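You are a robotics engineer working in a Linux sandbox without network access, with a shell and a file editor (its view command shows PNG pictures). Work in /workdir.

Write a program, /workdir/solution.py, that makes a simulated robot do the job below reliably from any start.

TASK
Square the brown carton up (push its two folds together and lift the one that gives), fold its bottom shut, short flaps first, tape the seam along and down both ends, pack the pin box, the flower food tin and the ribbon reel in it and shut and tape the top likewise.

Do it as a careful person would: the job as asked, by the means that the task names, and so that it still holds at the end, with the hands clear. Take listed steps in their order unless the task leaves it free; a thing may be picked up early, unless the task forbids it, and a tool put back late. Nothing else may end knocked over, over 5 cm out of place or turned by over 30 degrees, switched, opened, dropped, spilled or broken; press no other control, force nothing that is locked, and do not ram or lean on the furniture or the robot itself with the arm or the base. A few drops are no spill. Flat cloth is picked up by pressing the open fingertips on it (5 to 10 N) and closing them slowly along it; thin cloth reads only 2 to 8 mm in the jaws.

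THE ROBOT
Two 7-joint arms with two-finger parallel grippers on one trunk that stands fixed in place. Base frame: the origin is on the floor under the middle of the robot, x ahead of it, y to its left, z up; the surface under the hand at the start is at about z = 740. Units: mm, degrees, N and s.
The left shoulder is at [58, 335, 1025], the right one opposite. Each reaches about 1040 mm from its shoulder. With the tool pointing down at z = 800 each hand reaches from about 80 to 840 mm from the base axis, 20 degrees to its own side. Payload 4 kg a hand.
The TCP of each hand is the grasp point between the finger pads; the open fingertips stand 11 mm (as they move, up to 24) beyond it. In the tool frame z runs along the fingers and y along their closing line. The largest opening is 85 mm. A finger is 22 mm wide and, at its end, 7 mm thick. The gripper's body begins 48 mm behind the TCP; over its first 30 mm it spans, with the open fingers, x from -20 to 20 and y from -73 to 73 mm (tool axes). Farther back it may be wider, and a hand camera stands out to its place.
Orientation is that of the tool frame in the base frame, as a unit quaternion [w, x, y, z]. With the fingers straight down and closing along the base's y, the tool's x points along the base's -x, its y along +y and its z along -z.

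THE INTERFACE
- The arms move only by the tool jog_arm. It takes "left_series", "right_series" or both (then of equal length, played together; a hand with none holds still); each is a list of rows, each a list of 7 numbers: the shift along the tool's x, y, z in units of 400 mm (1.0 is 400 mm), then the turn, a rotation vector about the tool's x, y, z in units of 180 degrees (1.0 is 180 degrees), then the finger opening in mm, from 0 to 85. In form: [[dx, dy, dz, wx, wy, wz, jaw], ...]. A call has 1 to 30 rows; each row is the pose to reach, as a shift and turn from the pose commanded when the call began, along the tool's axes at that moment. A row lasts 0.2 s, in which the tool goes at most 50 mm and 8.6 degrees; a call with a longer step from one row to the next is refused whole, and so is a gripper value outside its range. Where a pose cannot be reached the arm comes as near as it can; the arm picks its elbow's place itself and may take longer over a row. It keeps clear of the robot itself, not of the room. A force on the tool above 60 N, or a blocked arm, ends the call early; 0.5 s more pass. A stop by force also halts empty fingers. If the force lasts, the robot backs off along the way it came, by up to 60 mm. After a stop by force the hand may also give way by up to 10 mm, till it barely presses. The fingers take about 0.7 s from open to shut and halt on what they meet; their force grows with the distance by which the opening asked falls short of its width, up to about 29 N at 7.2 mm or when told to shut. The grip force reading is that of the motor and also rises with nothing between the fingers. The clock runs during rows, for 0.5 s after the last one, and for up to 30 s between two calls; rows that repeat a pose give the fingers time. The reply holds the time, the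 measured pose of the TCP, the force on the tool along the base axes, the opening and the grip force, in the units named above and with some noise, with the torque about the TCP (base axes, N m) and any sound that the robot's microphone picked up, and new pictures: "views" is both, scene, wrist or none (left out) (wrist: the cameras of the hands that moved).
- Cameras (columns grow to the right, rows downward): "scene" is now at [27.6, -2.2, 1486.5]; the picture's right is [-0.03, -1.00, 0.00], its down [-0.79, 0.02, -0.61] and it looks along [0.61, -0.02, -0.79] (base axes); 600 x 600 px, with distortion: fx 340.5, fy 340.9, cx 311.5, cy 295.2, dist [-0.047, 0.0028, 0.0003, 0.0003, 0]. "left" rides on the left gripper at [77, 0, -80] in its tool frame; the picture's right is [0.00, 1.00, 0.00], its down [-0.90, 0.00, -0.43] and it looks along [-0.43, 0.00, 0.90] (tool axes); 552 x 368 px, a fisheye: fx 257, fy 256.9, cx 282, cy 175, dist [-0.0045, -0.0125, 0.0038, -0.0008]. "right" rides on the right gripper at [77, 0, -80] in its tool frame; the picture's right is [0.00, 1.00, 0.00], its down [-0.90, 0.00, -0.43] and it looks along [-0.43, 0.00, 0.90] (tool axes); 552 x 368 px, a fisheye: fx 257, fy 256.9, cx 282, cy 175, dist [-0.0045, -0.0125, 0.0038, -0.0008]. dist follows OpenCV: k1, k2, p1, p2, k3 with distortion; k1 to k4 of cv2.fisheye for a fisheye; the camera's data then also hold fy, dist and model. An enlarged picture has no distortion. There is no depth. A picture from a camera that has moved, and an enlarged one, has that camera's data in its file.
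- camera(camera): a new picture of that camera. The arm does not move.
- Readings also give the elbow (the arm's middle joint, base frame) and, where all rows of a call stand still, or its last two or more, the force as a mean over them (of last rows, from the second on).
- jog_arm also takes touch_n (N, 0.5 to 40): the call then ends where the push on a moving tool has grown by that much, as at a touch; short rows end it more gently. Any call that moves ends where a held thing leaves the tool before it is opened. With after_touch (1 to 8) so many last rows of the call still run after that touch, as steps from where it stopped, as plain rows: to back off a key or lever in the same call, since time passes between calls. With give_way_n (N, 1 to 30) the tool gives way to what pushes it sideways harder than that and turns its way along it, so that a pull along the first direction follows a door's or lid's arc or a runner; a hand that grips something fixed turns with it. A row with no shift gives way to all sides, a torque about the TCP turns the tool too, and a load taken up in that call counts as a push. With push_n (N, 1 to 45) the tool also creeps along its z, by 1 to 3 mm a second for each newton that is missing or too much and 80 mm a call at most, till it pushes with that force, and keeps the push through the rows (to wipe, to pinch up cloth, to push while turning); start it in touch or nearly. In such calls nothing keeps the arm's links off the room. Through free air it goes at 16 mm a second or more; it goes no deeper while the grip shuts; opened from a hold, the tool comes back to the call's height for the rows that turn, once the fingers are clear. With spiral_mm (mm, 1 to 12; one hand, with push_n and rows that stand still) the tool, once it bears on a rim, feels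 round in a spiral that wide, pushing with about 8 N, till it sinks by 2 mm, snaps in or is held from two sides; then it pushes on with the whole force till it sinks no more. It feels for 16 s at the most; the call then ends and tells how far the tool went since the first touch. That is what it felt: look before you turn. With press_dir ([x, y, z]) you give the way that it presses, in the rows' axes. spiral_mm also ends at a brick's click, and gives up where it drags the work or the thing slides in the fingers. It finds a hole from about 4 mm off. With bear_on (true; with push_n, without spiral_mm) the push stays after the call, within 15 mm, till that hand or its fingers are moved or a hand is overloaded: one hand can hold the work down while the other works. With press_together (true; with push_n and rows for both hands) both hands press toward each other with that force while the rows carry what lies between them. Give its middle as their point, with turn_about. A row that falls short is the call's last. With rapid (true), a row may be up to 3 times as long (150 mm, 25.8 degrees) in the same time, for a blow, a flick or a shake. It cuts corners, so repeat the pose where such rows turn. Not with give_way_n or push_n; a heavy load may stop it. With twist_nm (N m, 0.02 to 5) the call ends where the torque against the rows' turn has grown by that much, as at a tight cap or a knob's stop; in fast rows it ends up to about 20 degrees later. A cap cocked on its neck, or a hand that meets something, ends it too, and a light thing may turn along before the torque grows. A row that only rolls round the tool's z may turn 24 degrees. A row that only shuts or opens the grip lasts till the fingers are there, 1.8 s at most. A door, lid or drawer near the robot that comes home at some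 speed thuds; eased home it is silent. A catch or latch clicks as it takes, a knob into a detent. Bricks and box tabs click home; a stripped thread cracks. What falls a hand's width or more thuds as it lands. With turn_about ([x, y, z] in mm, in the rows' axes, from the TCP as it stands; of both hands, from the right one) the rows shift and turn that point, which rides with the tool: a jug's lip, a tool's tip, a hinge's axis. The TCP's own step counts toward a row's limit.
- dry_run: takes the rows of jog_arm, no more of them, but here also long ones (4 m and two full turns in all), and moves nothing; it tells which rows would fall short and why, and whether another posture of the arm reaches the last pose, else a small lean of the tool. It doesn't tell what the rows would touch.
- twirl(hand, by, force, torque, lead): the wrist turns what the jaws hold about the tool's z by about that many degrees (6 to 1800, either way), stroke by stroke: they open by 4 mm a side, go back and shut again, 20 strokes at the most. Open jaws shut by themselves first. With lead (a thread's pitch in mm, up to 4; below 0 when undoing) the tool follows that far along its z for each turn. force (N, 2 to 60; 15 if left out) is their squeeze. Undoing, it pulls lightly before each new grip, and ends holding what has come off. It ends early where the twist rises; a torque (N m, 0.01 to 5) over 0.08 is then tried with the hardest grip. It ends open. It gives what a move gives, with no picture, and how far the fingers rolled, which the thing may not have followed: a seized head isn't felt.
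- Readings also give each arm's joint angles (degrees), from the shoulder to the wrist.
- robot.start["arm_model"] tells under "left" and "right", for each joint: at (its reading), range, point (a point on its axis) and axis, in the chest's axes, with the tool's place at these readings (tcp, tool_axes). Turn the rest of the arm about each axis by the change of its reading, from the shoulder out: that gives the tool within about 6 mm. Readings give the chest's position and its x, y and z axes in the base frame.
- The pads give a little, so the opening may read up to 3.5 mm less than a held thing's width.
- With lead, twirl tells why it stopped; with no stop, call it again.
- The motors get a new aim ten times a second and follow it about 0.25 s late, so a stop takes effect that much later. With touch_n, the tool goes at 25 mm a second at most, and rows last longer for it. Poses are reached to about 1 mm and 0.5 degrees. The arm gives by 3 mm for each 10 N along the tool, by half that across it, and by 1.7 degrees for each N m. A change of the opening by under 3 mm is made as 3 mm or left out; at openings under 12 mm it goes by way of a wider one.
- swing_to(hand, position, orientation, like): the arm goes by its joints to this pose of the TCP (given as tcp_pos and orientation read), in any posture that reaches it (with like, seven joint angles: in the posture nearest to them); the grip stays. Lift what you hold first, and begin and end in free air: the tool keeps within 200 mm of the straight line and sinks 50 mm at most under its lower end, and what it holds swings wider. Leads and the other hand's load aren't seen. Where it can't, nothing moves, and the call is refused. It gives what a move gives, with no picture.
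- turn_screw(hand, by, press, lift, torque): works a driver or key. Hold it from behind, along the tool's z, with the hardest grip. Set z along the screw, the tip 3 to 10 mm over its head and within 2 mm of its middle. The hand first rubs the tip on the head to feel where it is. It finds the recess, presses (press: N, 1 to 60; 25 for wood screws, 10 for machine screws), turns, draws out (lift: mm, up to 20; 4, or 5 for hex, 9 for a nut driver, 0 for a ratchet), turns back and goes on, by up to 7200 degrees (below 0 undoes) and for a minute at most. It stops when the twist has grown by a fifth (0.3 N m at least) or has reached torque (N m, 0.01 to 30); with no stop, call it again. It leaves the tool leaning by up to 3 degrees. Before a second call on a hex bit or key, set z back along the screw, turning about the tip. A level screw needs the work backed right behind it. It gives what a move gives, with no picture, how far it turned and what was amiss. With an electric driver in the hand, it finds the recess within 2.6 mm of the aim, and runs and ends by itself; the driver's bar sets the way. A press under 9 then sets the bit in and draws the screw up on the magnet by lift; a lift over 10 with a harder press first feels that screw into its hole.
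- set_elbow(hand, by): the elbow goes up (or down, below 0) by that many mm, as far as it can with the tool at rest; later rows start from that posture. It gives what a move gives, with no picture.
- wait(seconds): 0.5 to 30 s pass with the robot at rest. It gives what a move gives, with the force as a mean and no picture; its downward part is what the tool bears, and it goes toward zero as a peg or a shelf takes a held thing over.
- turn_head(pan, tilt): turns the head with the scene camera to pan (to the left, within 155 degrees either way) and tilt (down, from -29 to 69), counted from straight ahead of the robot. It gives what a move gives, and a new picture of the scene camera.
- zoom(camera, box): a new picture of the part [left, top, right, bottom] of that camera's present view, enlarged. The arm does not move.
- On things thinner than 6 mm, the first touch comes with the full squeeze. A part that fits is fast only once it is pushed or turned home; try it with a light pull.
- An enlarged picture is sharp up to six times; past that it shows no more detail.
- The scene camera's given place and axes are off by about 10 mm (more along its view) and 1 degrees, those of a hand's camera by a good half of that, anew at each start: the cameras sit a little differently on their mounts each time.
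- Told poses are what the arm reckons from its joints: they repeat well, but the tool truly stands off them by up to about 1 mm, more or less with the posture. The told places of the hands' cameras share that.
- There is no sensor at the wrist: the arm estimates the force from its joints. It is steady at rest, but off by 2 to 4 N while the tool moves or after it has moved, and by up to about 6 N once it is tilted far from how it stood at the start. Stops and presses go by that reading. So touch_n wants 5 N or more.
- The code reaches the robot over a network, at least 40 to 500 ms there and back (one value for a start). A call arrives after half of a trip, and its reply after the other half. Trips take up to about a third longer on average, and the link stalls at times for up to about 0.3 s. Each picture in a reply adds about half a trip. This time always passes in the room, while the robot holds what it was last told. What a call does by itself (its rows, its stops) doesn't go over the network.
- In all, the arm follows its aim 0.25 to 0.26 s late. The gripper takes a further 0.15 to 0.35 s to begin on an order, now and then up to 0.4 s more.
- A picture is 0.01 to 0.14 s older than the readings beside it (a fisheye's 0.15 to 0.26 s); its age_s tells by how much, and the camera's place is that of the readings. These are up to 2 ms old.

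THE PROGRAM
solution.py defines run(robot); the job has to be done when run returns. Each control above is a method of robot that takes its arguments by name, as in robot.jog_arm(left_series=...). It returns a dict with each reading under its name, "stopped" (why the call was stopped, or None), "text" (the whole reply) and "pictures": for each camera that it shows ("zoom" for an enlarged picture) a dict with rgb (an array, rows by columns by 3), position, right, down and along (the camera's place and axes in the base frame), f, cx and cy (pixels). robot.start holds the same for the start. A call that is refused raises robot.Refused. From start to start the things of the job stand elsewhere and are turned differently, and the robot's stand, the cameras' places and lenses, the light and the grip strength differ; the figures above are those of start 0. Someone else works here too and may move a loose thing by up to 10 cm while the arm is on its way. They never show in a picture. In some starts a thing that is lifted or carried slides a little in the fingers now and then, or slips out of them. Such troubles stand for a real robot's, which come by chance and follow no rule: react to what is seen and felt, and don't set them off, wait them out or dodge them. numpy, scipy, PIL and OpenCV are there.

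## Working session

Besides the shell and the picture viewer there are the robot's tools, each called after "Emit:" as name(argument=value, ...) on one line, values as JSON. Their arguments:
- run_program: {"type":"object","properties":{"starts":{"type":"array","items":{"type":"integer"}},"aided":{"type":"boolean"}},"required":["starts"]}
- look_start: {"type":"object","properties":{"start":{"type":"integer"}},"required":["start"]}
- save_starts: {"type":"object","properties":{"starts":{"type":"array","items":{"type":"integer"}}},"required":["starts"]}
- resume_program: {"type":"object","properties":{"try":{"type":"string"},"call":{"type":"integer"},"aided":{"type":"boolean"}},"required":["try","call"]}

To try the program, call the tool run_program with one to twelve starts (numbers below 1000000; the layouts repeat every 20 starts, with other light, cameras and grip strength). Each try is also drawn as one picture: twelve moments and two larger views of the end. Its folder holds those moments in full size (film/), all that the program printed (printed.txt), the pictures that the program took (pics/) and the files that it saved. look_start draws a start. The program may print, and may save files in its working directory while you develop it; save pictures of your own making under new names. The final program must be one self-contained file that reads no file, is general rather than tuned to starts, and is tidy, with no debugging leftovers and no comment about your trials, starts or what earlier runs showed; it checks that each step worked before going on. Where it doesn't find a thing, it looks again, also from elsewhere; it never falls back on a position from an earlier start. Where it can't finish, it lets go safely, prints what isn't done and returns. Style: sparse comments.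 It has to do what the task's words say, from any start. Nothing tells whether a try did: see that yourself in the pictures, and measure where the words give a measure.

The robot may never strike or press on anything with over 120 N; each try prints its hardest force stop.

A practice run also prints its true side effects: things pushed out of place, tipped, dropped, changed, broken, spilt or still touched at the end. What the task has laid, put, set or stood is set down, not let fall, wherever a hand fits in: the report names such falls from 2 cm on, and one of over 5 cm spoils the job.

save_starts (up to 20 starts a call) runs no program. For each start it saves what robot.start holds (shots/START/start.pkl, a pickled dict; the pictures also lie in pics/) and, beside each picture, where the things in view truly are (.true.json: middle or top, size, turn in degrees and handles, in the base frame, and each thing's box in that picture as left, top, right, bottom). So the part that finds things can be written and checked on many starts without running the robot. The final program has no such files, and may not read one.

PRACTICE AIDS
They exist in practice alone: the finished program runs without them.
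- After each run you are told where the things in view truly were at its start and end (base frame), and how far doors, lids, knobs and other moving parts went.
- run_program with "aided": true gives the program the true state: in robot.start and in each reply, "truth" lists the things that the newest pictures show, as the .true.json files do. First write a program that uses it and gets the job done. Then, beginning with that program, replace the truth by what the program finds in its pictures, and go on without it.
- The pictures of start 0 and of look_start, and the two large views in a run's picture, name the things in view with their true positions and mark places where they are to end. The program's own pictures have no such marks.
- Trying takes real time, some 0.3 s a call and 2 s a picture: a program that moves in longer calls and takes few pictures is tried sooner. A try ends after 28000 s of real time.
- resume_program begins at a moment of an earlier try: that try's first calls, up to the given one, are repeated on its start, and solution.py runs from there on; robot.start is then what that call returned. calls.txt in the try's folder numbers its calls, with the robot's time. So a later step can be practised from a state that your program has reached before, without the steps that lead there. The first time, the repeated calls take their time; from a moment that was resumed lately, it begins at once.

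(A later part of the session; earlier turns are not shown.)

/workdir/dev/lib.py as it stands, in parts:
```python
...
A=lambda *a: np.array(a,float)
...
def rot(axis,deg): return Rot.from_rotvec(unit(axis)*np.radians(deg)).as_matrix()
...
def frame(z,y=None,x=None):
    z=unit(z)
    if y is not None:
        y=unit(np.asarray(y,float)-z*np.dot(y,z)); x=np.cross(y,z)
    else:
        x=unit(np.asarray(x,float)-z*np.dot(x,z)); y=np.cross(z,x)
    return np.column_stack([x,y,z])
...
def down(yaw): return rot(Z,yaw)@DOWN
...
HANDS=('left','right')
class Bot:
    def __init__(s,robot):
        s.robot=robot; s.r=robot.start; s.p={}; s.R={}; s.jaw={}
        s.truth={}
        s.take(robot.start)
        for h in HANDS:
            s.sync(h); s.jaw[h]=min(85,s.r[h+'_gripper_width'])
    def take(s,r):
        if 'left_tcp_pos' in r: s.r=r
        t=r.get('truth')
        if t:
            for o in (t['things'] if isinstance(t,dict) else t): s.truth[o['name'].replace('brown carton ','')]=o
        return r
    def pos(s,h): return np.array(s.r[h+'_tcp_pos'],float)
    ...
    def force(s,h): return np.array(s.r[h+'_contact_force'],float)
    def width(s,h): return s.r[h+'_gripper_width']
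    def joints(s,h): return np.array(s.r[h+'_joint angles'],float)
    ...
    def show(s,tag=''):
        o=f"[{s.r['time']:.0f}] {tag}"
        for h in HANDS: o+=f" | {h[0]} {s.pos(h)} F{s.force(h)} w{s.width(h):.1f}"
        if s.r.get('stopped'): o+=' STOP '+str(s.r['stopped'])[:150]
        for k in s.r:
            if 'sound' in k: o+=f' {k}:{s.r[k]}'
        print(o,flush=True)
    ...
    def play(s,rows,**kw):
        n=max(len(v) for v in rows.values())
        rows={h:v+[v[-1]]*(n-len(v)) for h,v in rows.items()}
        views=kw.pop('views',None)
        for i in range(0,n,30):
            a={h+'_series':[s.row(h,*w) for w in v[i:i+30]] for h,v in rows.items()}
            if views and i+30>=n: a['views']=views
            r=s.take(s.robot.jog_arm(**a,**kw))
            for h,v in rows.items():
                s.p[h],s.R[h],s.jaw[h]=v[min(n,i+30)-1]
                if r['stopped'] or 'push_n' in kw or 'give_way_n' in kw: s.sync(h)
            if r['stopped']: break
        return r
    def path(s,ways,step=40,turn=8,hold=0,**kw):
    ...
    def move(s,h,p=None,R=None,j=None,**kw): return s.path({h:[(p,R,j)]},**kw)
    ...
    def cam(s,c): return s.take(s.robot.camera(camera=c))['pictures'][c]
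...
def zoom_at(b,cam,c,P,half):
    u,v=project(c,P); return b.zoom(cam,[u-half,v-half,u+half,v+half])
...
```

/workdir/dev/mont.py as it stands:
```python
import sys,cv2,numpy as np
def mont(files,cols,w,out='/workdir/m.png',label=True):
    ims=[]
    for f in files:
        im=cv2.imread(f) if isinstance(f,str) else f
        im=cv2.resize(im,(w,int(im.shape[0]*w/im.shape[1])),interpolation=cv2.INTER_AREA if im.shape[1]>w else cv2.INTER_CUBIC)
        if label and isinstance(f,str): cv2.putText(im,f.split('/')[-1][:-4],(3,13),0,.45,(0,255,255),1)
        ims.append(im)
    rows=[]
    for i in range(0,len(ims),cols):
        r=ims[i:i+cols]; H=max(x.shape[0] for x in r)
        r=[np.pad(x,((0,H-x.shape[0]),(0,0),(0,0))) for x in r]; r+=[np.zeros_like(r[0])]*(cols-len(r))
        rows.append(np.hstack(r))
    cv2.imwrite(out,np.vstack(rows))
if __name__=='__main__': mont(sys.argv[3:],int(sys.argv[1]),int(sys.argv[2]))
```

View /workdir/m.png

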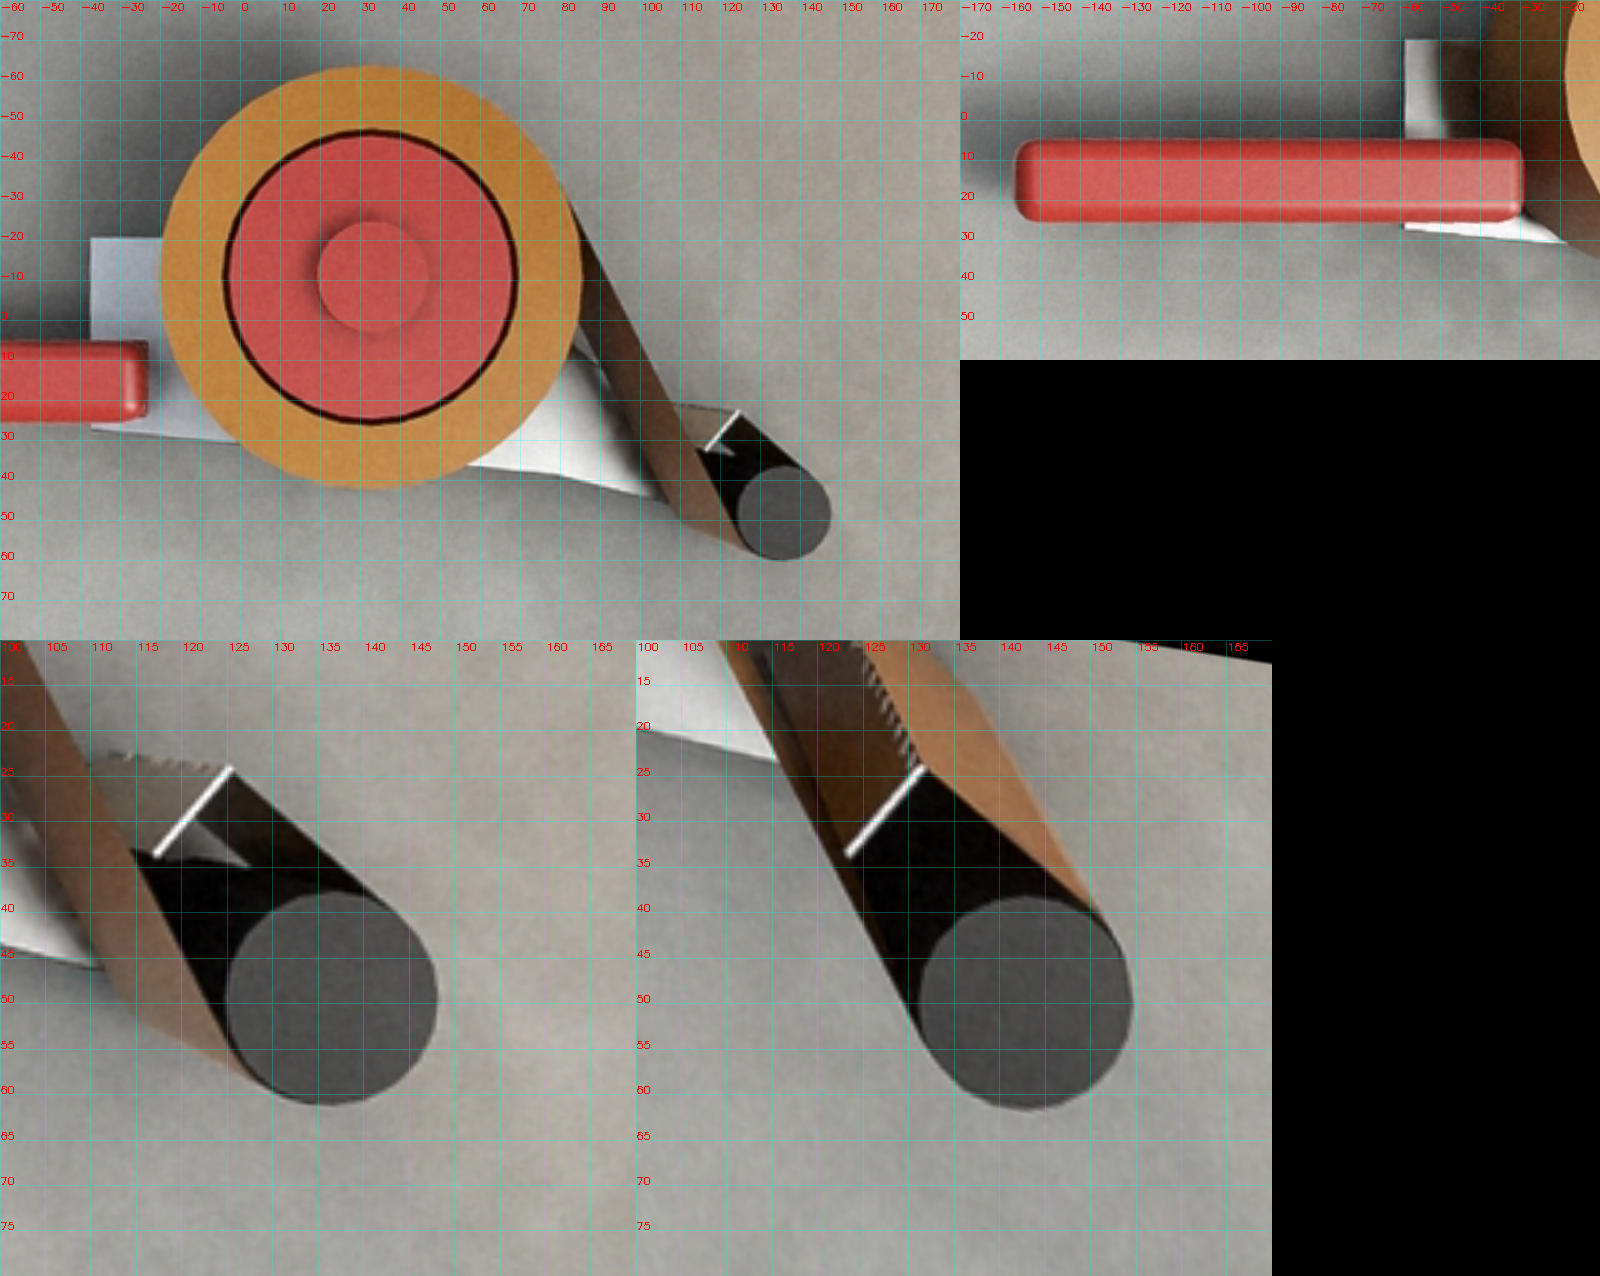

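```bash
cd /workdir; cat >> dev/lib.py <<'E'
def ext(w): return 11+np.sqrt(57.15**2-(w/2-5)**2)-43.1-0.6*(85-w)/85
def angles(b):
    o=''
    for k in ('right wall','back wall','left wall','left bottom flap','right bottom flap','front bottom flap','back bottom flap','left top flap','right top flap','front top flap','back top flap'):
        if k in b.truth: o+=' '+''.join(w[0] for w in k.split())+'=%d'%b.truth[k]['now']
    for k in ('brown carton','inside'):
        if k in b.truth: t=b.truth[k]; o+=f" {k[:3]}:{t.get('centre',t.get('top'))} y{t['yaw']} t{t.get('tilt')}"
    return o
def extra(r):
    return ' // '.join(l for l in r['text'].split('\n') if not l.startswith(('time','left_','right_','chest','head','left joints','right joints','truth')))
def snap(b,P=None,half=110,tag=''):
    b.truth={}
    if P is None: b.cam('scene')
    else:
        if not hasattr(b,'sc'): b.sc=b.cam('scene')
        zoom_at(b,'scene',b.sc,P,half)
    print('   ',tag,angles(b),flush=True)
E
cat > solution.py <<'E'
import sys; sys.path.insert(0,'/workdir/dev')
from lib import *
def run(robot):
    b=Bot(robot)
    c=b.truth['brown carton']; C=A(*c['centre'][:2],740); u=rot(Z,c['yaw'])@X; h=np.cross(Z,u)
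    W=70; e=ext(W)
    RL=frame(-Z*np.cos(.35)+u*np.sin(.35),x=-u); RR=frame(-Z,x=u)
    def tcp(tip,R): return tip-R[:,2]*e
    L=C-u*(100+11+8); Rr=C+u*(240+11+8)
    b.path({'left':[(A(520,150,1000),down(0)@rot(Z,0),W)],'right':[(A(520,-300,1000),down(0),W)]})
    b.show(); print(b.joints('left'),b.joints('right'))
    RL=frame(-Z*np.cos(.35)+u*np.sin(.35),x=-u); RR=frame(-Z,x=u)
    for hand,R in (('left',RL),('right',RR)): print(hand,R.round(2).tolist())
    b.path({'left':[(A(520,150,1000),down(90)),(A(520,150,1000),down(180)),(tcp(L+Z*200,RL),RL)],'right':[(A(520,-300,1000),down(-90)),(A(520,-300,1000),down(-180)),(tcp(Rr+Z*200,RR),RR)]})
    b.show(); print(b.joints('left'),b.joints('right'),extra(b.r))
    b.path({'left':[(tcp(L+Z*15,RL),)],'right':[(tcp(Rr+Z*12,RR),)]},hold=2); b.show()
    b.move('left',tcp(L-Z*3,RL),step=3,touch_n=6); b.show('ltouch'); print(extra(b.r), (b.pos('left')+RL[:,2]*e))
    b.move('right',tcp(Rr-Z*5,RR),step=3,touch_n=6); b.show('rtouch'); print(extra(b.r),(b.pos('right')+RR[:,2]*e))
    b.path({'left':[(tcp(L+Z*5.5,RL),)],'right':[(tcp(Rr+Z*1.5,RR),)]},hold=2); b.show()
    snap(b,C+u*70+Z*40)
    for d in (4,6,7,8,9,10,11,12):
        b.path({'left':[(tcp(L+Z*5.5+u*d,RL),)],'right':[(tcp(Rr+Z*1.5-u*d,RR),)]},hold=3); b.show(f'd{d}')
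        f=b.force('right')@u
        if f>15: break
    snap(b,C+u*70+Z*40)
    for a in (5,10,15,20,30,45,60,75,90):
        t=np.radians(a)
        b.path({'right':[(tcp(Rr+Z*(1.5+140*np.sin(t)-5)-u*(d+140*(1-np.cos(t))),RR),)]},step=8,hold=3); b.show(f'a{a}')
        if a in (10,30,60,90): snap(b,C+u*70+Z*40)
    b.move('right',b.p['right']+u*60,step=10,hold=3); snap(b,C+u*70+Z*40)
    b.take(robot.wait(seconds=10));snap(b,C+u*70+Z*40)
E
```

```text
(no output)
```

Emit:
run_program(starts=[2], aided=true)

```text
start 2: the program ran to its end; ended at 66 s after 35 calls; force stops 0; side effects: sundries left is still touched; picture: runs/006_start2/film.png
truly, at the start (base frame, mm): brown carton middle [565.0, -100.0, 742.0], turned -99.0 degrees; pin box middle [639.0, 122.0, 754.0], turned 135.0 degrees; brown carton inside top [521.0, -94.0, 813.0], turned -99.0 degrees; flower food tin middle [490.0, 107.0, 760.0], turned -126.0 degrees; ribbon reel middle [401.0, 127.0, 755.0], turned 130.0 degrees; brown carton left bottom flap middle [488.0, -58.0, 748.0], turned to 0.0 degrees (shut 90.0, open 0.0); brown carton back bottom flap middle [459.0, -226.0, 751.0], turned to 0.0 degrees (shut 90.0, open 0.0); brown carton back wall middle [544.0, -239.0, 751.0], turned to 178.0 degrees (shut 90.0, open 0.0); brown carton left wall middle [570.0, -70.0, 748.0], turned to 2.0 degrees (shut 90.0, open 0.0); brown carton front bottom flap middle [480.0, -87.0, 742.0], turned to 0.0 degrees (shut 90.0, open 0.0); brown carton back top flap middle [630.0, -251.0, 751.0], turned to 0.0 degrees (shut 90.0, open 0.0); brown carton left top flap middle [651.0, -83.0, 748.0], turned to 0.0 degrees (shut 90.0, open 0.0); red tape gun middle [536.0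, -480.0, 769.0], turned 8.0 degrees; brown carton front top flap middle [650.0, -113.0, 742.0], turned to 0.0 degrees (shut 90.0, open 0.0); carton leaflet middle [836.0, -218.0, 873.0], turned -86.0 degrees
truly, at the end (base frame, mm): brown carton middle [567.0, -96.0, 742.0], turned -99.0 degrees; pin box middle [639.0, 122.0, 754.0], turned 135.0 degrees; brown carton inside top [523.0, -89.0, 813.0], turned -99.0 degrees; flower food tin middle [490.0, 107.0, 760.0], turned -126.0 degrees; ribbon reel middle [401.0, 127.0, 755.0], turned 130.0 degrees; brown carton left wall middle [572.0, -66.0, 748.0], turned to 2.0 degrees (shut 90.0, open 0.0); brown carton left bottom flap middle [491.0, -54.0, 748.0], turned to 0.0 degrees (shut 90.0, open 0.0); brown carton left top flap middle [653.0, -79.0, 748.0], turned to 0.0 degrees (shut 90.0, open 0.0); brown carton front bottom flap middle [482.0, -83.0, 742.0], turned to 0.0 degrees (shut 90.0, open 0.0); brown carton front top flap middle [653.0, -110.0, 742.0], turned to 0.0 degrees (shut 90.0, open 0.0); brown carton back wall middle [546.0, -234.0, 751.0], turned to 178.0 degrees (shut 90.0, open 0.0); brown carton back bottom flap middle [460.0, -221.0, 751.0], turned to 0.0 degrees (shut 90.0, open 0.0); brown carton right bottom flap middle [459.0, -251.0, 744.0], turned to -0.0 degrees (shut 90.0, open 0.0); brown carton back top flap middle [631.0, -248.0, 751.0], turned to 0.0 degrees (shut 90.0, open 0.0); red tape gun middle [536.0, -480.0, 769.0], turned 8.0 degrees; carton leaflet middle [836.0, -218.0, 873.0], turned -86.0 degrees
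truly, parts that move: brown carton left bottom flap turns from 90 (shut) to 0 (open) degrees: 0 at the start, 0 to 0 on the way, 0 at the end; brown carton back bottom flap turns from 90 (shut) to 0 (open) degrees: 0 at the start, 0 to 0 on the way, 0 at the end; brown carton back wall turns from 90 (shut) to 0 (open) degrees: 178 at the start, 178 to 178 on the way, 178 at the end; brown carton left wall turns from 90 (shut) to 0 (open) degrees: 2 at the start, 2 to 2 on the way, 2 at the end; brown carton front bottom flap turns from 90 (shut) to 0 (open) degrees: 0 at the start, 0 to 0 on the way, 0 at the end; brown carton back top flap turns from 90 (shut) to 0 (open) degrees: 0 at the start, 0 to 0 on the way, 0 at the end; brown carton left top flap turns from 90 (shut) to 0 (open) degrees: 0 at the start, 0 to 0 on the way, 0 at the end; brown carton front top flap turns from 90 (shut) to 0 (open) degrees: 0 at the start, 0 to 0 on the way, 0 at the end
r [ 524.9 -348.7  757.7] F[-0.2 -1.3  0.2] w70.4
[25] d8 | l [583.2  15.3 761.1] F[ 1.1  1.3 -0.9] w70.4 | r [ 525.1 -347.6  757.7] F[ 0.2 -1.4  0.3] w70.4
[27] d9 | l [582.8  14.3 760.9] F[ 1.5  1.3 -0.6] w70.4 | r [ 525.4 -346.9  757.7] F[-0.2 -1.4  0.4] w70.4
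[28] d10 | l [582.3  13.5 761. ] F[ 1.2  1.8 -1.1] w70.4 | r [ 525.7 -345.9  757.7] F[ 0.1 -1.2  0.3] w70.4
[30] d11 | l [583.4  12.3 760.9] F[ 0.5  1.7 -0.3] w70.4 | r [ 525.7 -345.   757.9] F[ 0.6 -1.3  0.8] w70.4
[31] d12 | l [583.2  11.1 761. ] F[ 0.5  1.2 -0.8] w70.4 | r [ 526.2 -344.   757.8] F[ 0.3 -1.   0.6] w70.4
      bw=178 lw=2 lbf=0 rbf=0 fbf=0 bbf=0 ltf=0 ftf=0 btf=0 bro:[567.0, -97.0, 742.0] y-99.0 t0 ins:[523.0, -90.0, 813.0] y-99.0 tNone
[33] a5 | l [583.2  11.1 761. ] F[ 0.5  1.2 -0.8] w70.4 | r [ 525.7 -344.1  764.6] F[-0.3 -0.2  0.5] w70.4
[35] a10 | l [583.2  11.1 761.1] F[ 0.5  1.2 -0.7] w70.4 | r [ 525.9 -342.4  776.7] F[-0.4 -0.4  1.2] w70.4
      bw=178 lw=2 lbf=0 rbf=0 fbf=0 bbf=0 ltf=0 ftf=0 btf=0 bro:[567.0, -96.0, 742.0] y-99.0 t0 ins:[523.0, -89.0, 813.0] y-99.0 tNone
[37] a15 | l [583.2  11.1 761.1] F[ 0.4  1.2 -0.7] w70.4 | r [ 526.3 -339.1  788.8] F[ 0.1 -1.1  1.2] w70.4
[39] a20 | l [583.2  11.1 761.1] F[ 0.4  1.1 -0.7] w70.4 | r [ 527.1 -336.6  800.6] F[-0.6 -1.1  0.3] w70.4
[41] a30 | l [583.2  11.1 761.1] F[ 0.4  1.2 -0.7] w70.4 | r [ 528.9 -325.2  822.6] F[0.6 0.  0.3] w70.4
      bw=178 lw=2 lbf=0 rbf=0 fbf=0 bbf=0 ltf=0 ftf=0 btf=0 bro:[567.0, -96.0, 742.0] y-99.0 t0 ins:[523.0, -89.0, 813.0] y-99.0 tNone
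[44] a45 | l [583.2  11.1 761.1] F[ 0.4  1.2 -0.8] w70.4 | r [ 532.1 -303.6  852.3] F[ 0.3 -0.9  0.9] w70.4
[46] a60 | l [583.2  11.1 761.1] F[ 0.5  1.2 -0.8] w70.4 | r [ 536.6 -274.9  874. ] F[-0.5 -1.5 -0.2] w70.4
      bw=178 lw=2 lbf=0 rbf=0 fbf=0 bbf=0 ltf=0 ftf=0 btf=0 bro:[567.0, -96.0, 742.0] y-99.0 t0 ins:[523.0, -89.0, 813.0] y-99.0 tNone
[49] a75 | l [583.2  11.1 761.1] F[ 0.5  1.1 -0.8] w70.4 | r [ 542.3 -241.5  888.5] F[-0.1 -1.7 -0.4] w70.4
[52] a90 | l [583.2  11.1 761.1] F[ 0.4  1.2 -0.8] w70.4 | r [ 547.6 -206.5  892.8] F[ 0.1 -1.7  0.9] w70.4
      bw=178 lw=2 lbf=0 rbf=0 fbf=0 bbf=0 ltf=0 ftf=0 btf=0 bro:[567.0, -96.0, 742.0] y-99.0 t0 ins:[523.0, -89.0, 813.0] y-99.0 tNone
      bw=178 lw=2 lbf=0 rbf=0 fbf=0 bbf=0 ltf=0 ftf=0 btf=0 bro:[567.0, -96.0, 742.0] y-99.0 t0 ins:[523.0, -89.0, 813.0] y-99.0 tNone
      bw=178 lw=2 lbf=0 rbf=0 fbf=0 bbf=0 ltf=0 ftf=0 btf=0 bro:[567.0, -96.0, 742.0] y-99.0 t0 ins:[523.0, -89.0, 813.0] y-99.0 tNone
```

```bash
cd /workdir/runs/006_start2; head -16 printed.txt | cut -c1-330; python3 /workdir/dev/mont.py 2 600 $(ls pics/*zoom*.png | head -2)
```

```text
[1]  | l [519.7 149.2 999.8] F[ 0.2  0.  -0.6] w70.4 | r [ 519.6 -300.2 1000.1] F[ 0.3 -1.   1. ] w70.4
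[ -3.9  33.8 -43.9  78.2  23.3  77.1 139.7] [-33.3  37.2 -65.1  84.8  33.9  79.5 146.7]
left [[0.15, 0.99, -0.05], [0.93, -0.16, -0.34], [-0.34, 0.0, -0.94]]
right [[-0.16, -0.99, -0.0], [-0.99, 0.16, -0.0], [0.0, 0.0, -1.0]]
[10]  | l [584.4  22.9 954.8] F[ 0.5 -0.7  0.1] w70.4 | r [ 524.  -355.8  956.1] F[-0.4 -0.9  1.3] w70.4
[ 25.1  41.3   9.3  66.5 -27.3  71.3 -90.5] [ -1.2  25.8   3.4  90.3  -1.7  64.2 -94.4] 
[12]  | l [584.3  23.3 769.8] F[-0.3 -0.9 -1.8] w70.4 | r [ 523.6 -355.8  768.2] F[-0.5 -1.3  0.5] w70.4
[14] ltouch | l [585.   22.2 758.8] F[ 0.3 -0.3  0.2] w70.4 | r [ 523.7 -355.9  768.4] F[-0.3 -1.1  0.3] w70.4 STOP stopped in row 6 (left hand): the force on the tool changed by as much as was asked; the commanded pose now lies on the row's line, as far along as th
stopped in row 6 (left hand): the force on the tool changed by as much as was asked; the commanded pose now lies on the row's line, as far along as the tool got [584.1  16.6 743.4]
[17] rtouch | l [585.   22.3 758.8] F[ 0.1 -0.4 -0.4] w70.4 | r [ 524.2 -355.5  756.3] F[ 0.4 -0.3  2. ] w70.4 STOP stopped in row 6 (right hand): the force on the tool changed by as much as was asked; the commanded pose now lies on the row's line, as far along as t
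stopped in row 6 (right hand): the force on the tool changed by as much as was asked; the commanded pose now lies on the row's line, as far along as the tool got [ 524.2 -355.5  739.9]
[18]  | l [584.4  23.6 760.9] F[ 0.8 -0.7 -1.6] w70.4 | r [ 524.1 -355.9  757.7] F[ 0.6 -0.4  0.7] w70.4
      bw=178 lw=2 lbf=0 rbf=0 fbf=0 bbf=0 ltf=0 ftf=0 btf=0 bro:[565.0, -100.0, 742.0] y-99.0 t0 ins:[521.0, -94.0, 813.0] y-99.0 tNone
[20] d4 | l [584.4  19.1 760.9] F[ 1.5  0.6 -2. ] w70.4 | r [ 525.1 -351.9  757.6] F[ 0.8 -1.1  0.4] w70.4
[22] d6 | l [583.7  17.4 761. ] F[ 1.8  0.8 -2.3] w70.4 | r [ 524.7 -349.8  757.6] F[ 0.4 -1.   0.5] w70.4
[24] d7 | l [583.4  16.3 761. ] F[ 1.2  1.  -1.4] w70.4 | r [ 524.9 -348.7  757.7] F[-0.2 -1.3  0.2] w70.4
```

View /workdir/m.png

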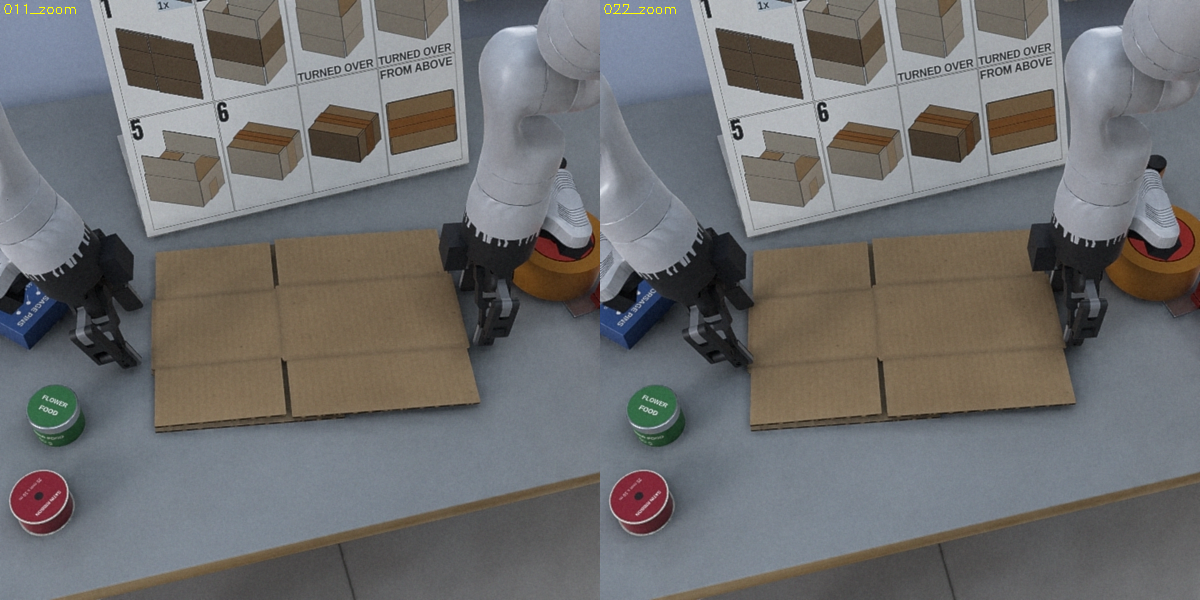

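```bash
cd /workdir; python3 - <<'E'
import re
s=open('dev/lib.py').read()
s=s.replace("""o+=' STOP '+str(s.r['stopped'])[:150]""","""o+=' STOP '+str(s.r['stopped']).replace('the force on the tool changed by as much as was asked','touch').split(';')[0][:110]""")
s=s.replace("""o+=f" | {h[0]} {s.pos(h)} F{s.force(h)} w{s.width(h):.1f}\"""","""o+=(f" | {h[0]} {s.pos(h).round().astype(int)} F{s.force(h)} w{s.width(h):.0f}" if h in s.last else '')""")
s=s.replace("s.truth={}\n        s.take","s.truth={}; s.last=HANDS\n        s.take")
s=s.replace("        views=kw.pop('views',None)\n","        views=kw.pop('views',None); s.last=tuple(rows)\n")
open('dev/lib.py','w').write(s)
E
cat > solution.py <<'E'
import sys; sys.path.insert(0,'/workdir/dev')
from lib import *
def run(robot):
    b=Bot(robot)
    u=rot(Z,-99)@X; C=A(567,-96,740)
    L=b.p['left'].copy(); Rr=b.p['right'].copy()
    for d in range(1,14):
        b.path({'left':[(L,)],'right':[(Rr-u*d,)]},hold=3); b.show(f'd{d}')
        f=b.force('right')@u
        if f>14: break
    snap(b,C+u*70+Z*40)
    for a in (4,8,12,16,20,30,45,60,75,90):
        t=np.radians(a)
        b.path({'left':[(L,)],'right':[(Rr+Z*(140*np.sin(t)-5)-u*(d+140*(1-np.cos(t))),)]},step=8,hold=3); b.show(f'a{a}')
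        if a in (8,16,30,60,90): snap(b,C+u*70+Z*40)
    b.move('right',b.p['right']+u*60,step=10,hold=3); snap(b,C+u*70+Z*40)
    b.take(robot.wait(seconds=10));snap(b,C+u*70+Z*40)
E
sed -n 19,23p runs/006_start2/calls.txt
```

```text
19 33.4 s jog_arm
20 35.2 s jog_arm
21 35.5 s zoom
22 37.4 s jog_arm
23 39.1 s jog_arm
```

Emit:
resume_program(try="006_start2", call=18, aided=true)

```text
start 2: the program ran to its end; ended at 91 s after 34 calls; force stops 0; side effects: sundries left is still touched; picture: runs/007_start2/film.png
truly, at the start (base frame, mm): brown carton middle [565.0, -100.0, 742.0], turned -99.0 degrees; pin box middle [639.0, 122.0, 754.0], turned 135.0 degrees; brown carton inside top [521.0, -94.0, 813.0], turned -99.0 degrees; flower food tin middle [490.0, 107.0, 760.0], turned -126.0 degrees; ribbon reel middle [401.0, 127.0, 755.0], turned 130.0 degrees; brown carton left bottom flap middle [488.0, -58.0, 748.0], turned to 0.0 degrees (shut 90.0, open 0.0); brown carton back bottom flap middle [459.0, -226.0, 751.0], turned to 0.0 degrees (shut 90.0, open 0.0); brown carton back wall middle [544.0, -239.0, 751.0], turned to 178.0 degrees (shut 90.0, open 0.0); brown carton left wall middle [570.0, -70.0, 748.0], turned to 2.0 degrees (shut 90.0, open 0.0); brown carton front bottom flap middle [480.0, -87.0, 742.0], turned to 0.0 degrees (shut 90.0, open 0.0); brown carton back top flap middle [630.0, -251.0, 751.0], turned to 0.0 degrees (shut 90.0, open 0.0); brown carton left top flap middle [651.0, -83.0, 748.0], turned to 0.0 degrees (shut 90.0, open 0.0); red tape gun middle [536.0, -480.0, 769.0], turned 8.0 degrees; brown carton front top flap middle [650.0, -113.0, 742.0], turned to 0.0 degrees (shut 90.0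, open 0.0); carton leaflet middle [836.0, -218.0, 873.0], turned -86.0 degrees
truly, at the end (base frame, mm): brown carton middle [583.0, -3.0, 742.0], turned -100.0 degrees; pin box middle [640.0, 137.0, 754.0], turned 145.0 degrees; brown carton inside top [539.0, 4.0, 813.0], turned -100.0 degrees; flower food tin middle [496.0, 146.0, 760.0], turned -126.0 degrees; ribbon reel middle [401.0, 127.0, 755.0], turned 130.0 degrees; brown carton left wall middle [588.0, 26.0, 748.0], turned to 2.0 degrees (shut 90.0, open 0.0); brown carton left bottom flap middle [507.0, 41.0, 748.0], turned to -0.4 degrees (shut 90.0, open 0.0); brown carton left top flap middle [670.0, 12.0, 748.0], turned to 0.1 degrees (shut 90.0, open 0.0); brown carton front bottom flap middle [498.0, 12.0, 742.0], turned to 0.7 degrees (shut 90.0, open 0.0); brown carton front top flap middle [668.0, -19.0, 742.0], turned to 0.0 degrees (shut 90.0, open 0.0); brown carton back wall middle [559.0, -141.0, 751.0], turned to 178.0 degrees (shut 90.0, open 0.0); brown carton right wall middle [553.0, -171.0, 744.0], turned to 2.0 degrees (shut 90.0, open 0.0); brown carton back bottom flap middle [474.0, -126.0, 750.0], turned to 0.2 degrees (shut 90.0, open 0.0); brown carton back top flap middle [644.0, -156.0, 750.0], turned to 0.4 degrees (shut 90.0, open 0.0); brown carton right top flap middle [634.0, -185.0, 744.0], turned to -0.0 degrees (shut 90.0, open 0.0); brown carton right bottom flap middle [472.0, -156.0, 744.0], turned to 0.1 degrees (shut 90.0, open 0.0)
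truly, parts that move: brown carton left bottom flap turns from 90 (shut) to 0 (open) degrees: 0 at the start, -0.4 to 1.1 on the way, -0.4 at the end; brown carton back bottom flap turns from 90 (shut) to 0 (open) degrees: 0 at the start, 0 to 0.2 on the way, 0.2 at the end; brown carton back wall turns from 90 (shut) to 0 (open) degrees: 178 at the start, 178 to 178 on the way, 178 at the end; brown carton left wall turns from 90 (shut) to 0 (open) degrees: 2 at the start, 2 to 2 on the way, 2 at the end; brown carton front bottom flap turns from 90 (shut) to 0 (open) degrees: 0 at the start, -0.9 to 0.8 on the way, 0.7 at the end; brown carton back top flap turns from 90 (shut) to 0 (open) degrees: 0 at the start, 0 to 0.4 on the way, 0.4 at the end; brown carton left top flap turns from 90 (shut) to 0 (open) degrees: 0 at the start, 0 to 0.1 on the way, 0.1 at the end; brown carton front top flap turns from 90 (shut) to 0 (open) degrees: 0 at the start, 0 to 0 on the way, 0 at the end
 4.  1.3] w71 | r [ 527 -339  758] F[ 0.  -5.1  1.1] w70
[46] d9 | l [583  13 762] F[0.4 4.1 1.5] w71 | r [ 527 -338  758] F[ 0.  -5.4  1.2] w70
[48] d10 | l [583  13 762] F[0.5 4.4 1.6] w71 | r [ 527 -337  758] F[ 0.1 -5.5  1.3] w70
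[49] d11 | l [584  13 762] F[0.5 4.7 1.7] w71 | r [ 527 -336  758] F[-0.5 -6.1  1.5] w70
[51] d12 | l [584  14 763] F[0.4 4.4 1.8] w71 | r [ 527 -336  758] F[-0.6 -6.3  1.6] w70
[52] d13 | l [584  14 763] F[0.4 4.7 2. ] w71 | r [ 528 -335  758] F[-0.6 -6.6  1.6] w70
      bw=178 lw=2 lbf=0 rbf=0 fbf=0 bbf=0 ltf=0 ftf=0 btf=0 bro:[569.0, -88.0, 742.0] y-99.0 t0 ins:[525.0, -81.0, 813.0] y-99.0 tNone
[55] a4 | l [584  14 763] F[0.4 5.2 2.3] w71 | r [ 527 -334  762] F[-0.2 -6.1  0.3] w70
[56] a8 | l [584  13 763] F[0.5 4.9 2.6] w71 | r [ 528 -333  772] F[-0.6 -6.4 -0.2] w70
      bw=178 lw=2 lbf=0 rbf=0 fbf=0 bbf=0 ltf=0 ftf=0 btf=0 bro:[569.0, -87.0, 746.0] y-99.0 t2 ins:[526.0, -77.0, 817.0] y-99.0 tNone
[59] a12 | l [584  14 764] F[0.4 5.3 2.9] w71 | r [ 528 -332  781] F[ 0.5 -8.   0.5] w70
[60] a16 | l [584  14 764] F[0.5 5.6 3.2] w71 | r [ 529 -330  791] F[-0.1 -7.7  1.2] w70
      bw=178 lw=2 lbf=0 rbf=0 fbf=0 bbf=0 ltf=0 ftf=0 btf=0 bro:[570.0, -85.0, 751.0] y-99.0 t6 ins:[527.0, -71.0, 823.0] y-99.0 tNone
[63] a20 | l [585  15 764] F[0.4 6.1 3.6] w71 | r [ 529 -328  800] F[-0.6 -9.1  1.3] w70
[66] a30 | l [585  14 767] F[0.5 5.6 7.8] w69 | r [ 530 -317  823] F[-0.6 -8.   1.6] w71
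      bw=178 lw=2 lbf=0 rbf=0 fbf=0 bbf=0 ltf=0 ftf=0 btf=0 bro:[572.0, -75.0, 761.0] y-99.0 t11 ins:[530.0, -54.0, 831.0] y-99.0 tNone
[68] a45 | l [587  18 768] F[ 0.3  9.3 10.7] w69 | r [ 533 -303  853] F[ -1.9 -19.4   5.5] w71
[71] a60 | l [592  22 771] F[ 4.3 14.6 13.7] w74 | r [ 538 -278  876] F[ -4.2 -24.6   7.3] w71
      rw=2 bw=178 lw=2 lbf=0 rbf=0 fbf=0 bbf=0 ltf=0 ftf=0 btf=0 bro:[580.0, -48.0, 776.0] y-100.0 t20 ins:[541.0, -15.0, 844.0] y-100.0 tNone
[74] a75 | l [587  19 766] F[ 3.  11.1  7.7] w88 | r [ 544 -239  889] F[ -2.2 -15.8   3.7] w71
[76] a90 | l [590  26 770] F[ 1.1 18.9 12.4] w88 | r [ 550 -212  895] F[ -3.3 -28.7   6.6] w71
      rw=2 bw=178 lw=2 lbf=1 rbf=0 fbf=0 bbf=0 ltf=0 rtf=0 ftf=0 btf=0 bro:[590.0, 13.0, 782.0] y-100.0 t24 ins:[551.0, 49.0, 847.0] y-100.0 tNone
      bw=178 lw=2 lbf=0 fbf=0 bbf=0 ltf=0 ftf=0 btf=0 bro:[583.0, -3.0, 742.0] y-100.0 t0 ins:[539.0, 4.0, 813.0] y-100.0 tNone
      bw=178 lw=2 lbf=0 fbf=0 bbf=0 ltf=0 ftf=0 btf=0 bro:[583.0, -3.0, 742.0] y-100.0 t0 ins:[539.0, 4.0, 813.0] y-100.0 tNone
```

```bash
cd /workdir/runs/007_start2; head -8 printed.txt | cut -c1-200; python3 - <<'E'
import sys,glob; sys.path.insert(0,'/workdir/dev')
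from mont import *
f=sorted(glob.glob('pics/*zoom*.png'))
mont([cv2.imread(x)[150:480] for x in f[:6]],2,750)
E
```

```text
[34] d1 | l [583  11 761] F[ 0.6  1.4 -0.7] w70 | r [ 527 -343  758] F[ 0.2 -1.7  0.9] w70
[35] d2 | l [583  12 761] F[ 0.8  1.9 -0.3] w70 | r [ 526 -342  758] F[ 0.  -2.5  1.1] w71
[37] d3 | l [583  12 761] F[ 0.4  1.8 -0.3] w70 | r [ 526 -342  758] F[ 0.6 -2.2  1.5] w70
[38] d4 | l [583  12 761] F[0.5 2.3 0. ] w70 | r [ 526 -341  758] F[ 0.7 -2.3  1.5] w70
[40] d5 | l [583  12 762] F[0.6 2.8 0.4] w70 | r [ 526 -340  758] F[ 0.4 -3.5  1.3] w70
[41] d6 | l [583  12 762] F[0.7 3.1 0.7] w70 | r [ 526 -339  758] F[ 0.6 -3.7  1.4] w70
[43] d7 | l [583  12 762] F[0.9 3.5 1.1] w71 | r [ 527 -339  758] F[ 0.1 -4.4  1.3] w70
[44] d8 | l [583  13 762] F[0.7 4.  1.3] w71 | r [ 527 -339  758] F[ 0.  -5.1  1.1] w70
```

View /workdir/m.png

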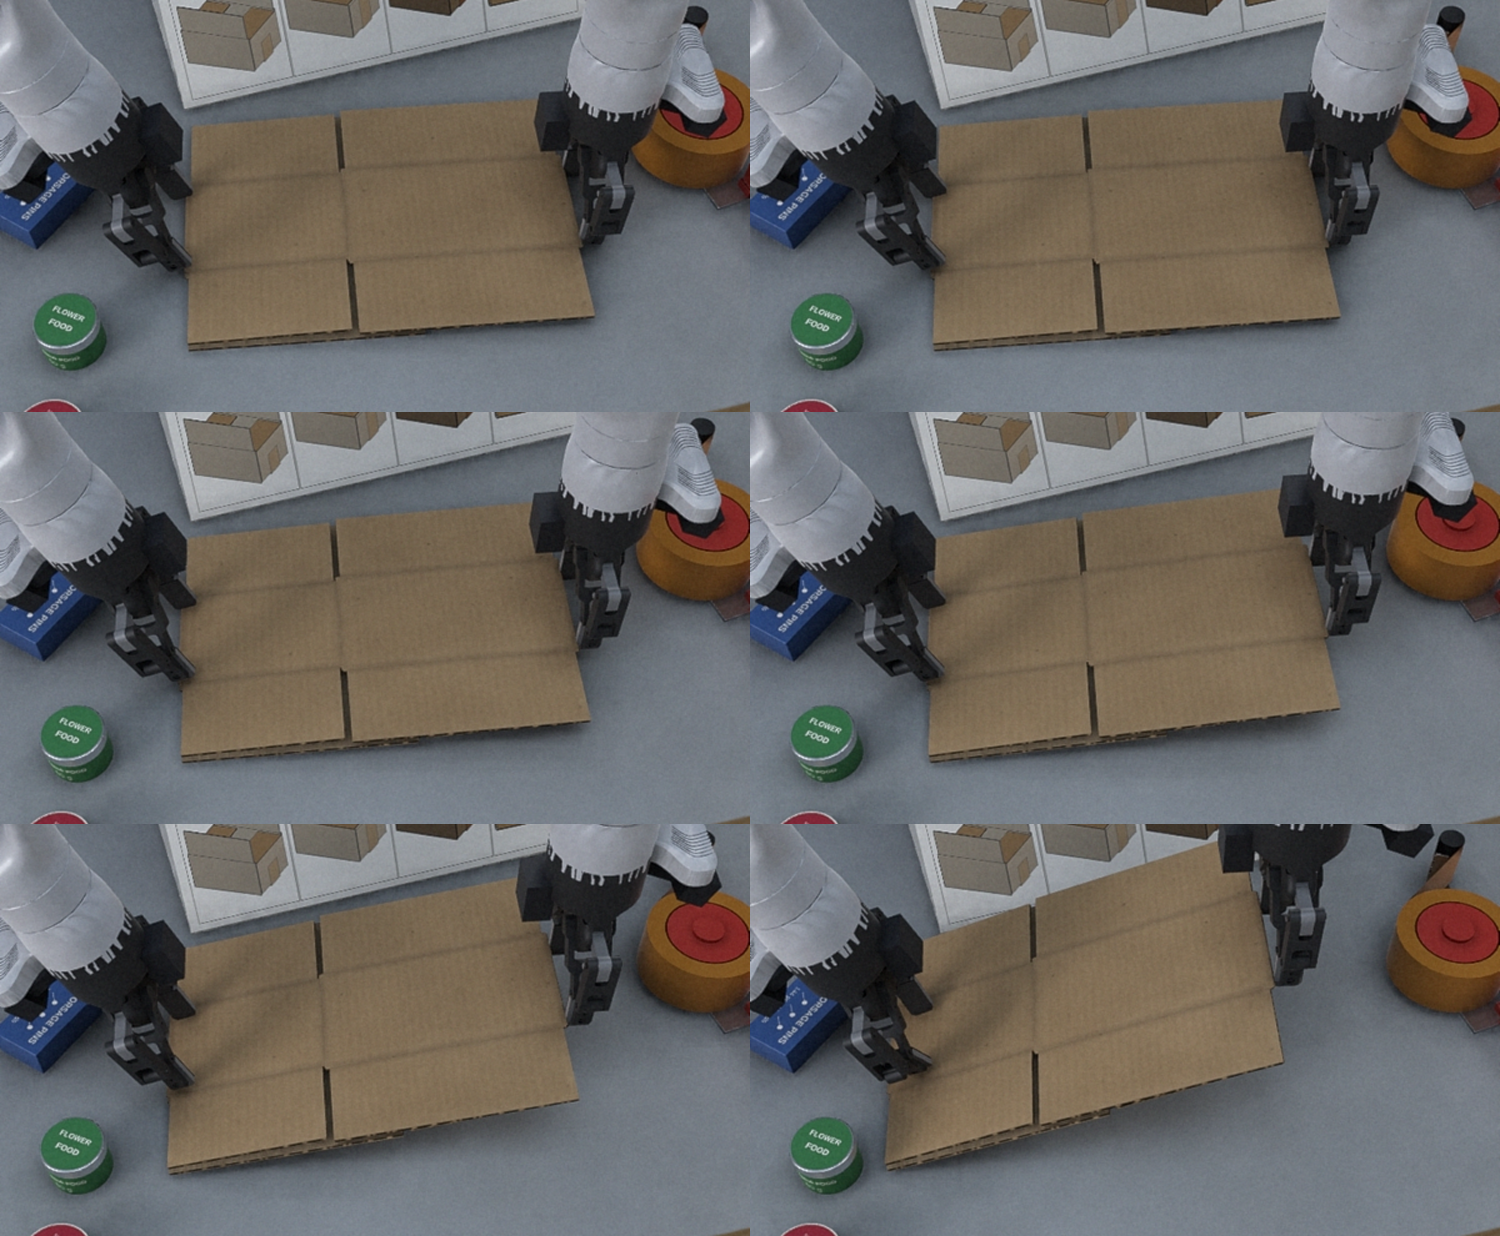

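```bash
cd /workdir; cat > solution.py <<'E'
import sys; sys.path.insert(0,'/workdir/dev')
from lib import *
def run(robot):
    b=Bot(robot)
    u=rot(Z,-99)@X; C=A(565,-100,740)
    W=70; e=ext(W)
    RL=frame(-Z,x=-u); RR=frame(-Z,x=u)
    L=C-u*(100+11+5)+Z*(e+.7); Rr=C+u*(240+11+5)+Z*(e+.7)
    b.path({'left':[(L+Z*15,RL,W),(L,)],'right':[(Rr+Z*15,RR,W),(Rr,)]},hold=3); b.show()
    for d in (5,7,9,11,13,15,17,19,21):
        b.path({'left':[(L+u*d,)],'right':[(Rr-u*d,)]},hold=3,step=2); b.show(f'd{d}')
        f=b.force('right')@u
        if d>=11: snap(b,C+u*70+Z*40)
        if f>38: break
    for a in (4,8,12,16,20):
        t=np.radians(a)
        b.path({'left':[(L+u*d,)],'right':[(Rr+Z*(140*np.sin(t)-5)-u*(d+140*(1-np.cos(t))),)]},step=4,hold=3); b.show(f'a{a}')
        snap(b,C+u*70+Z*40)
E
```

```text
(no output)
```

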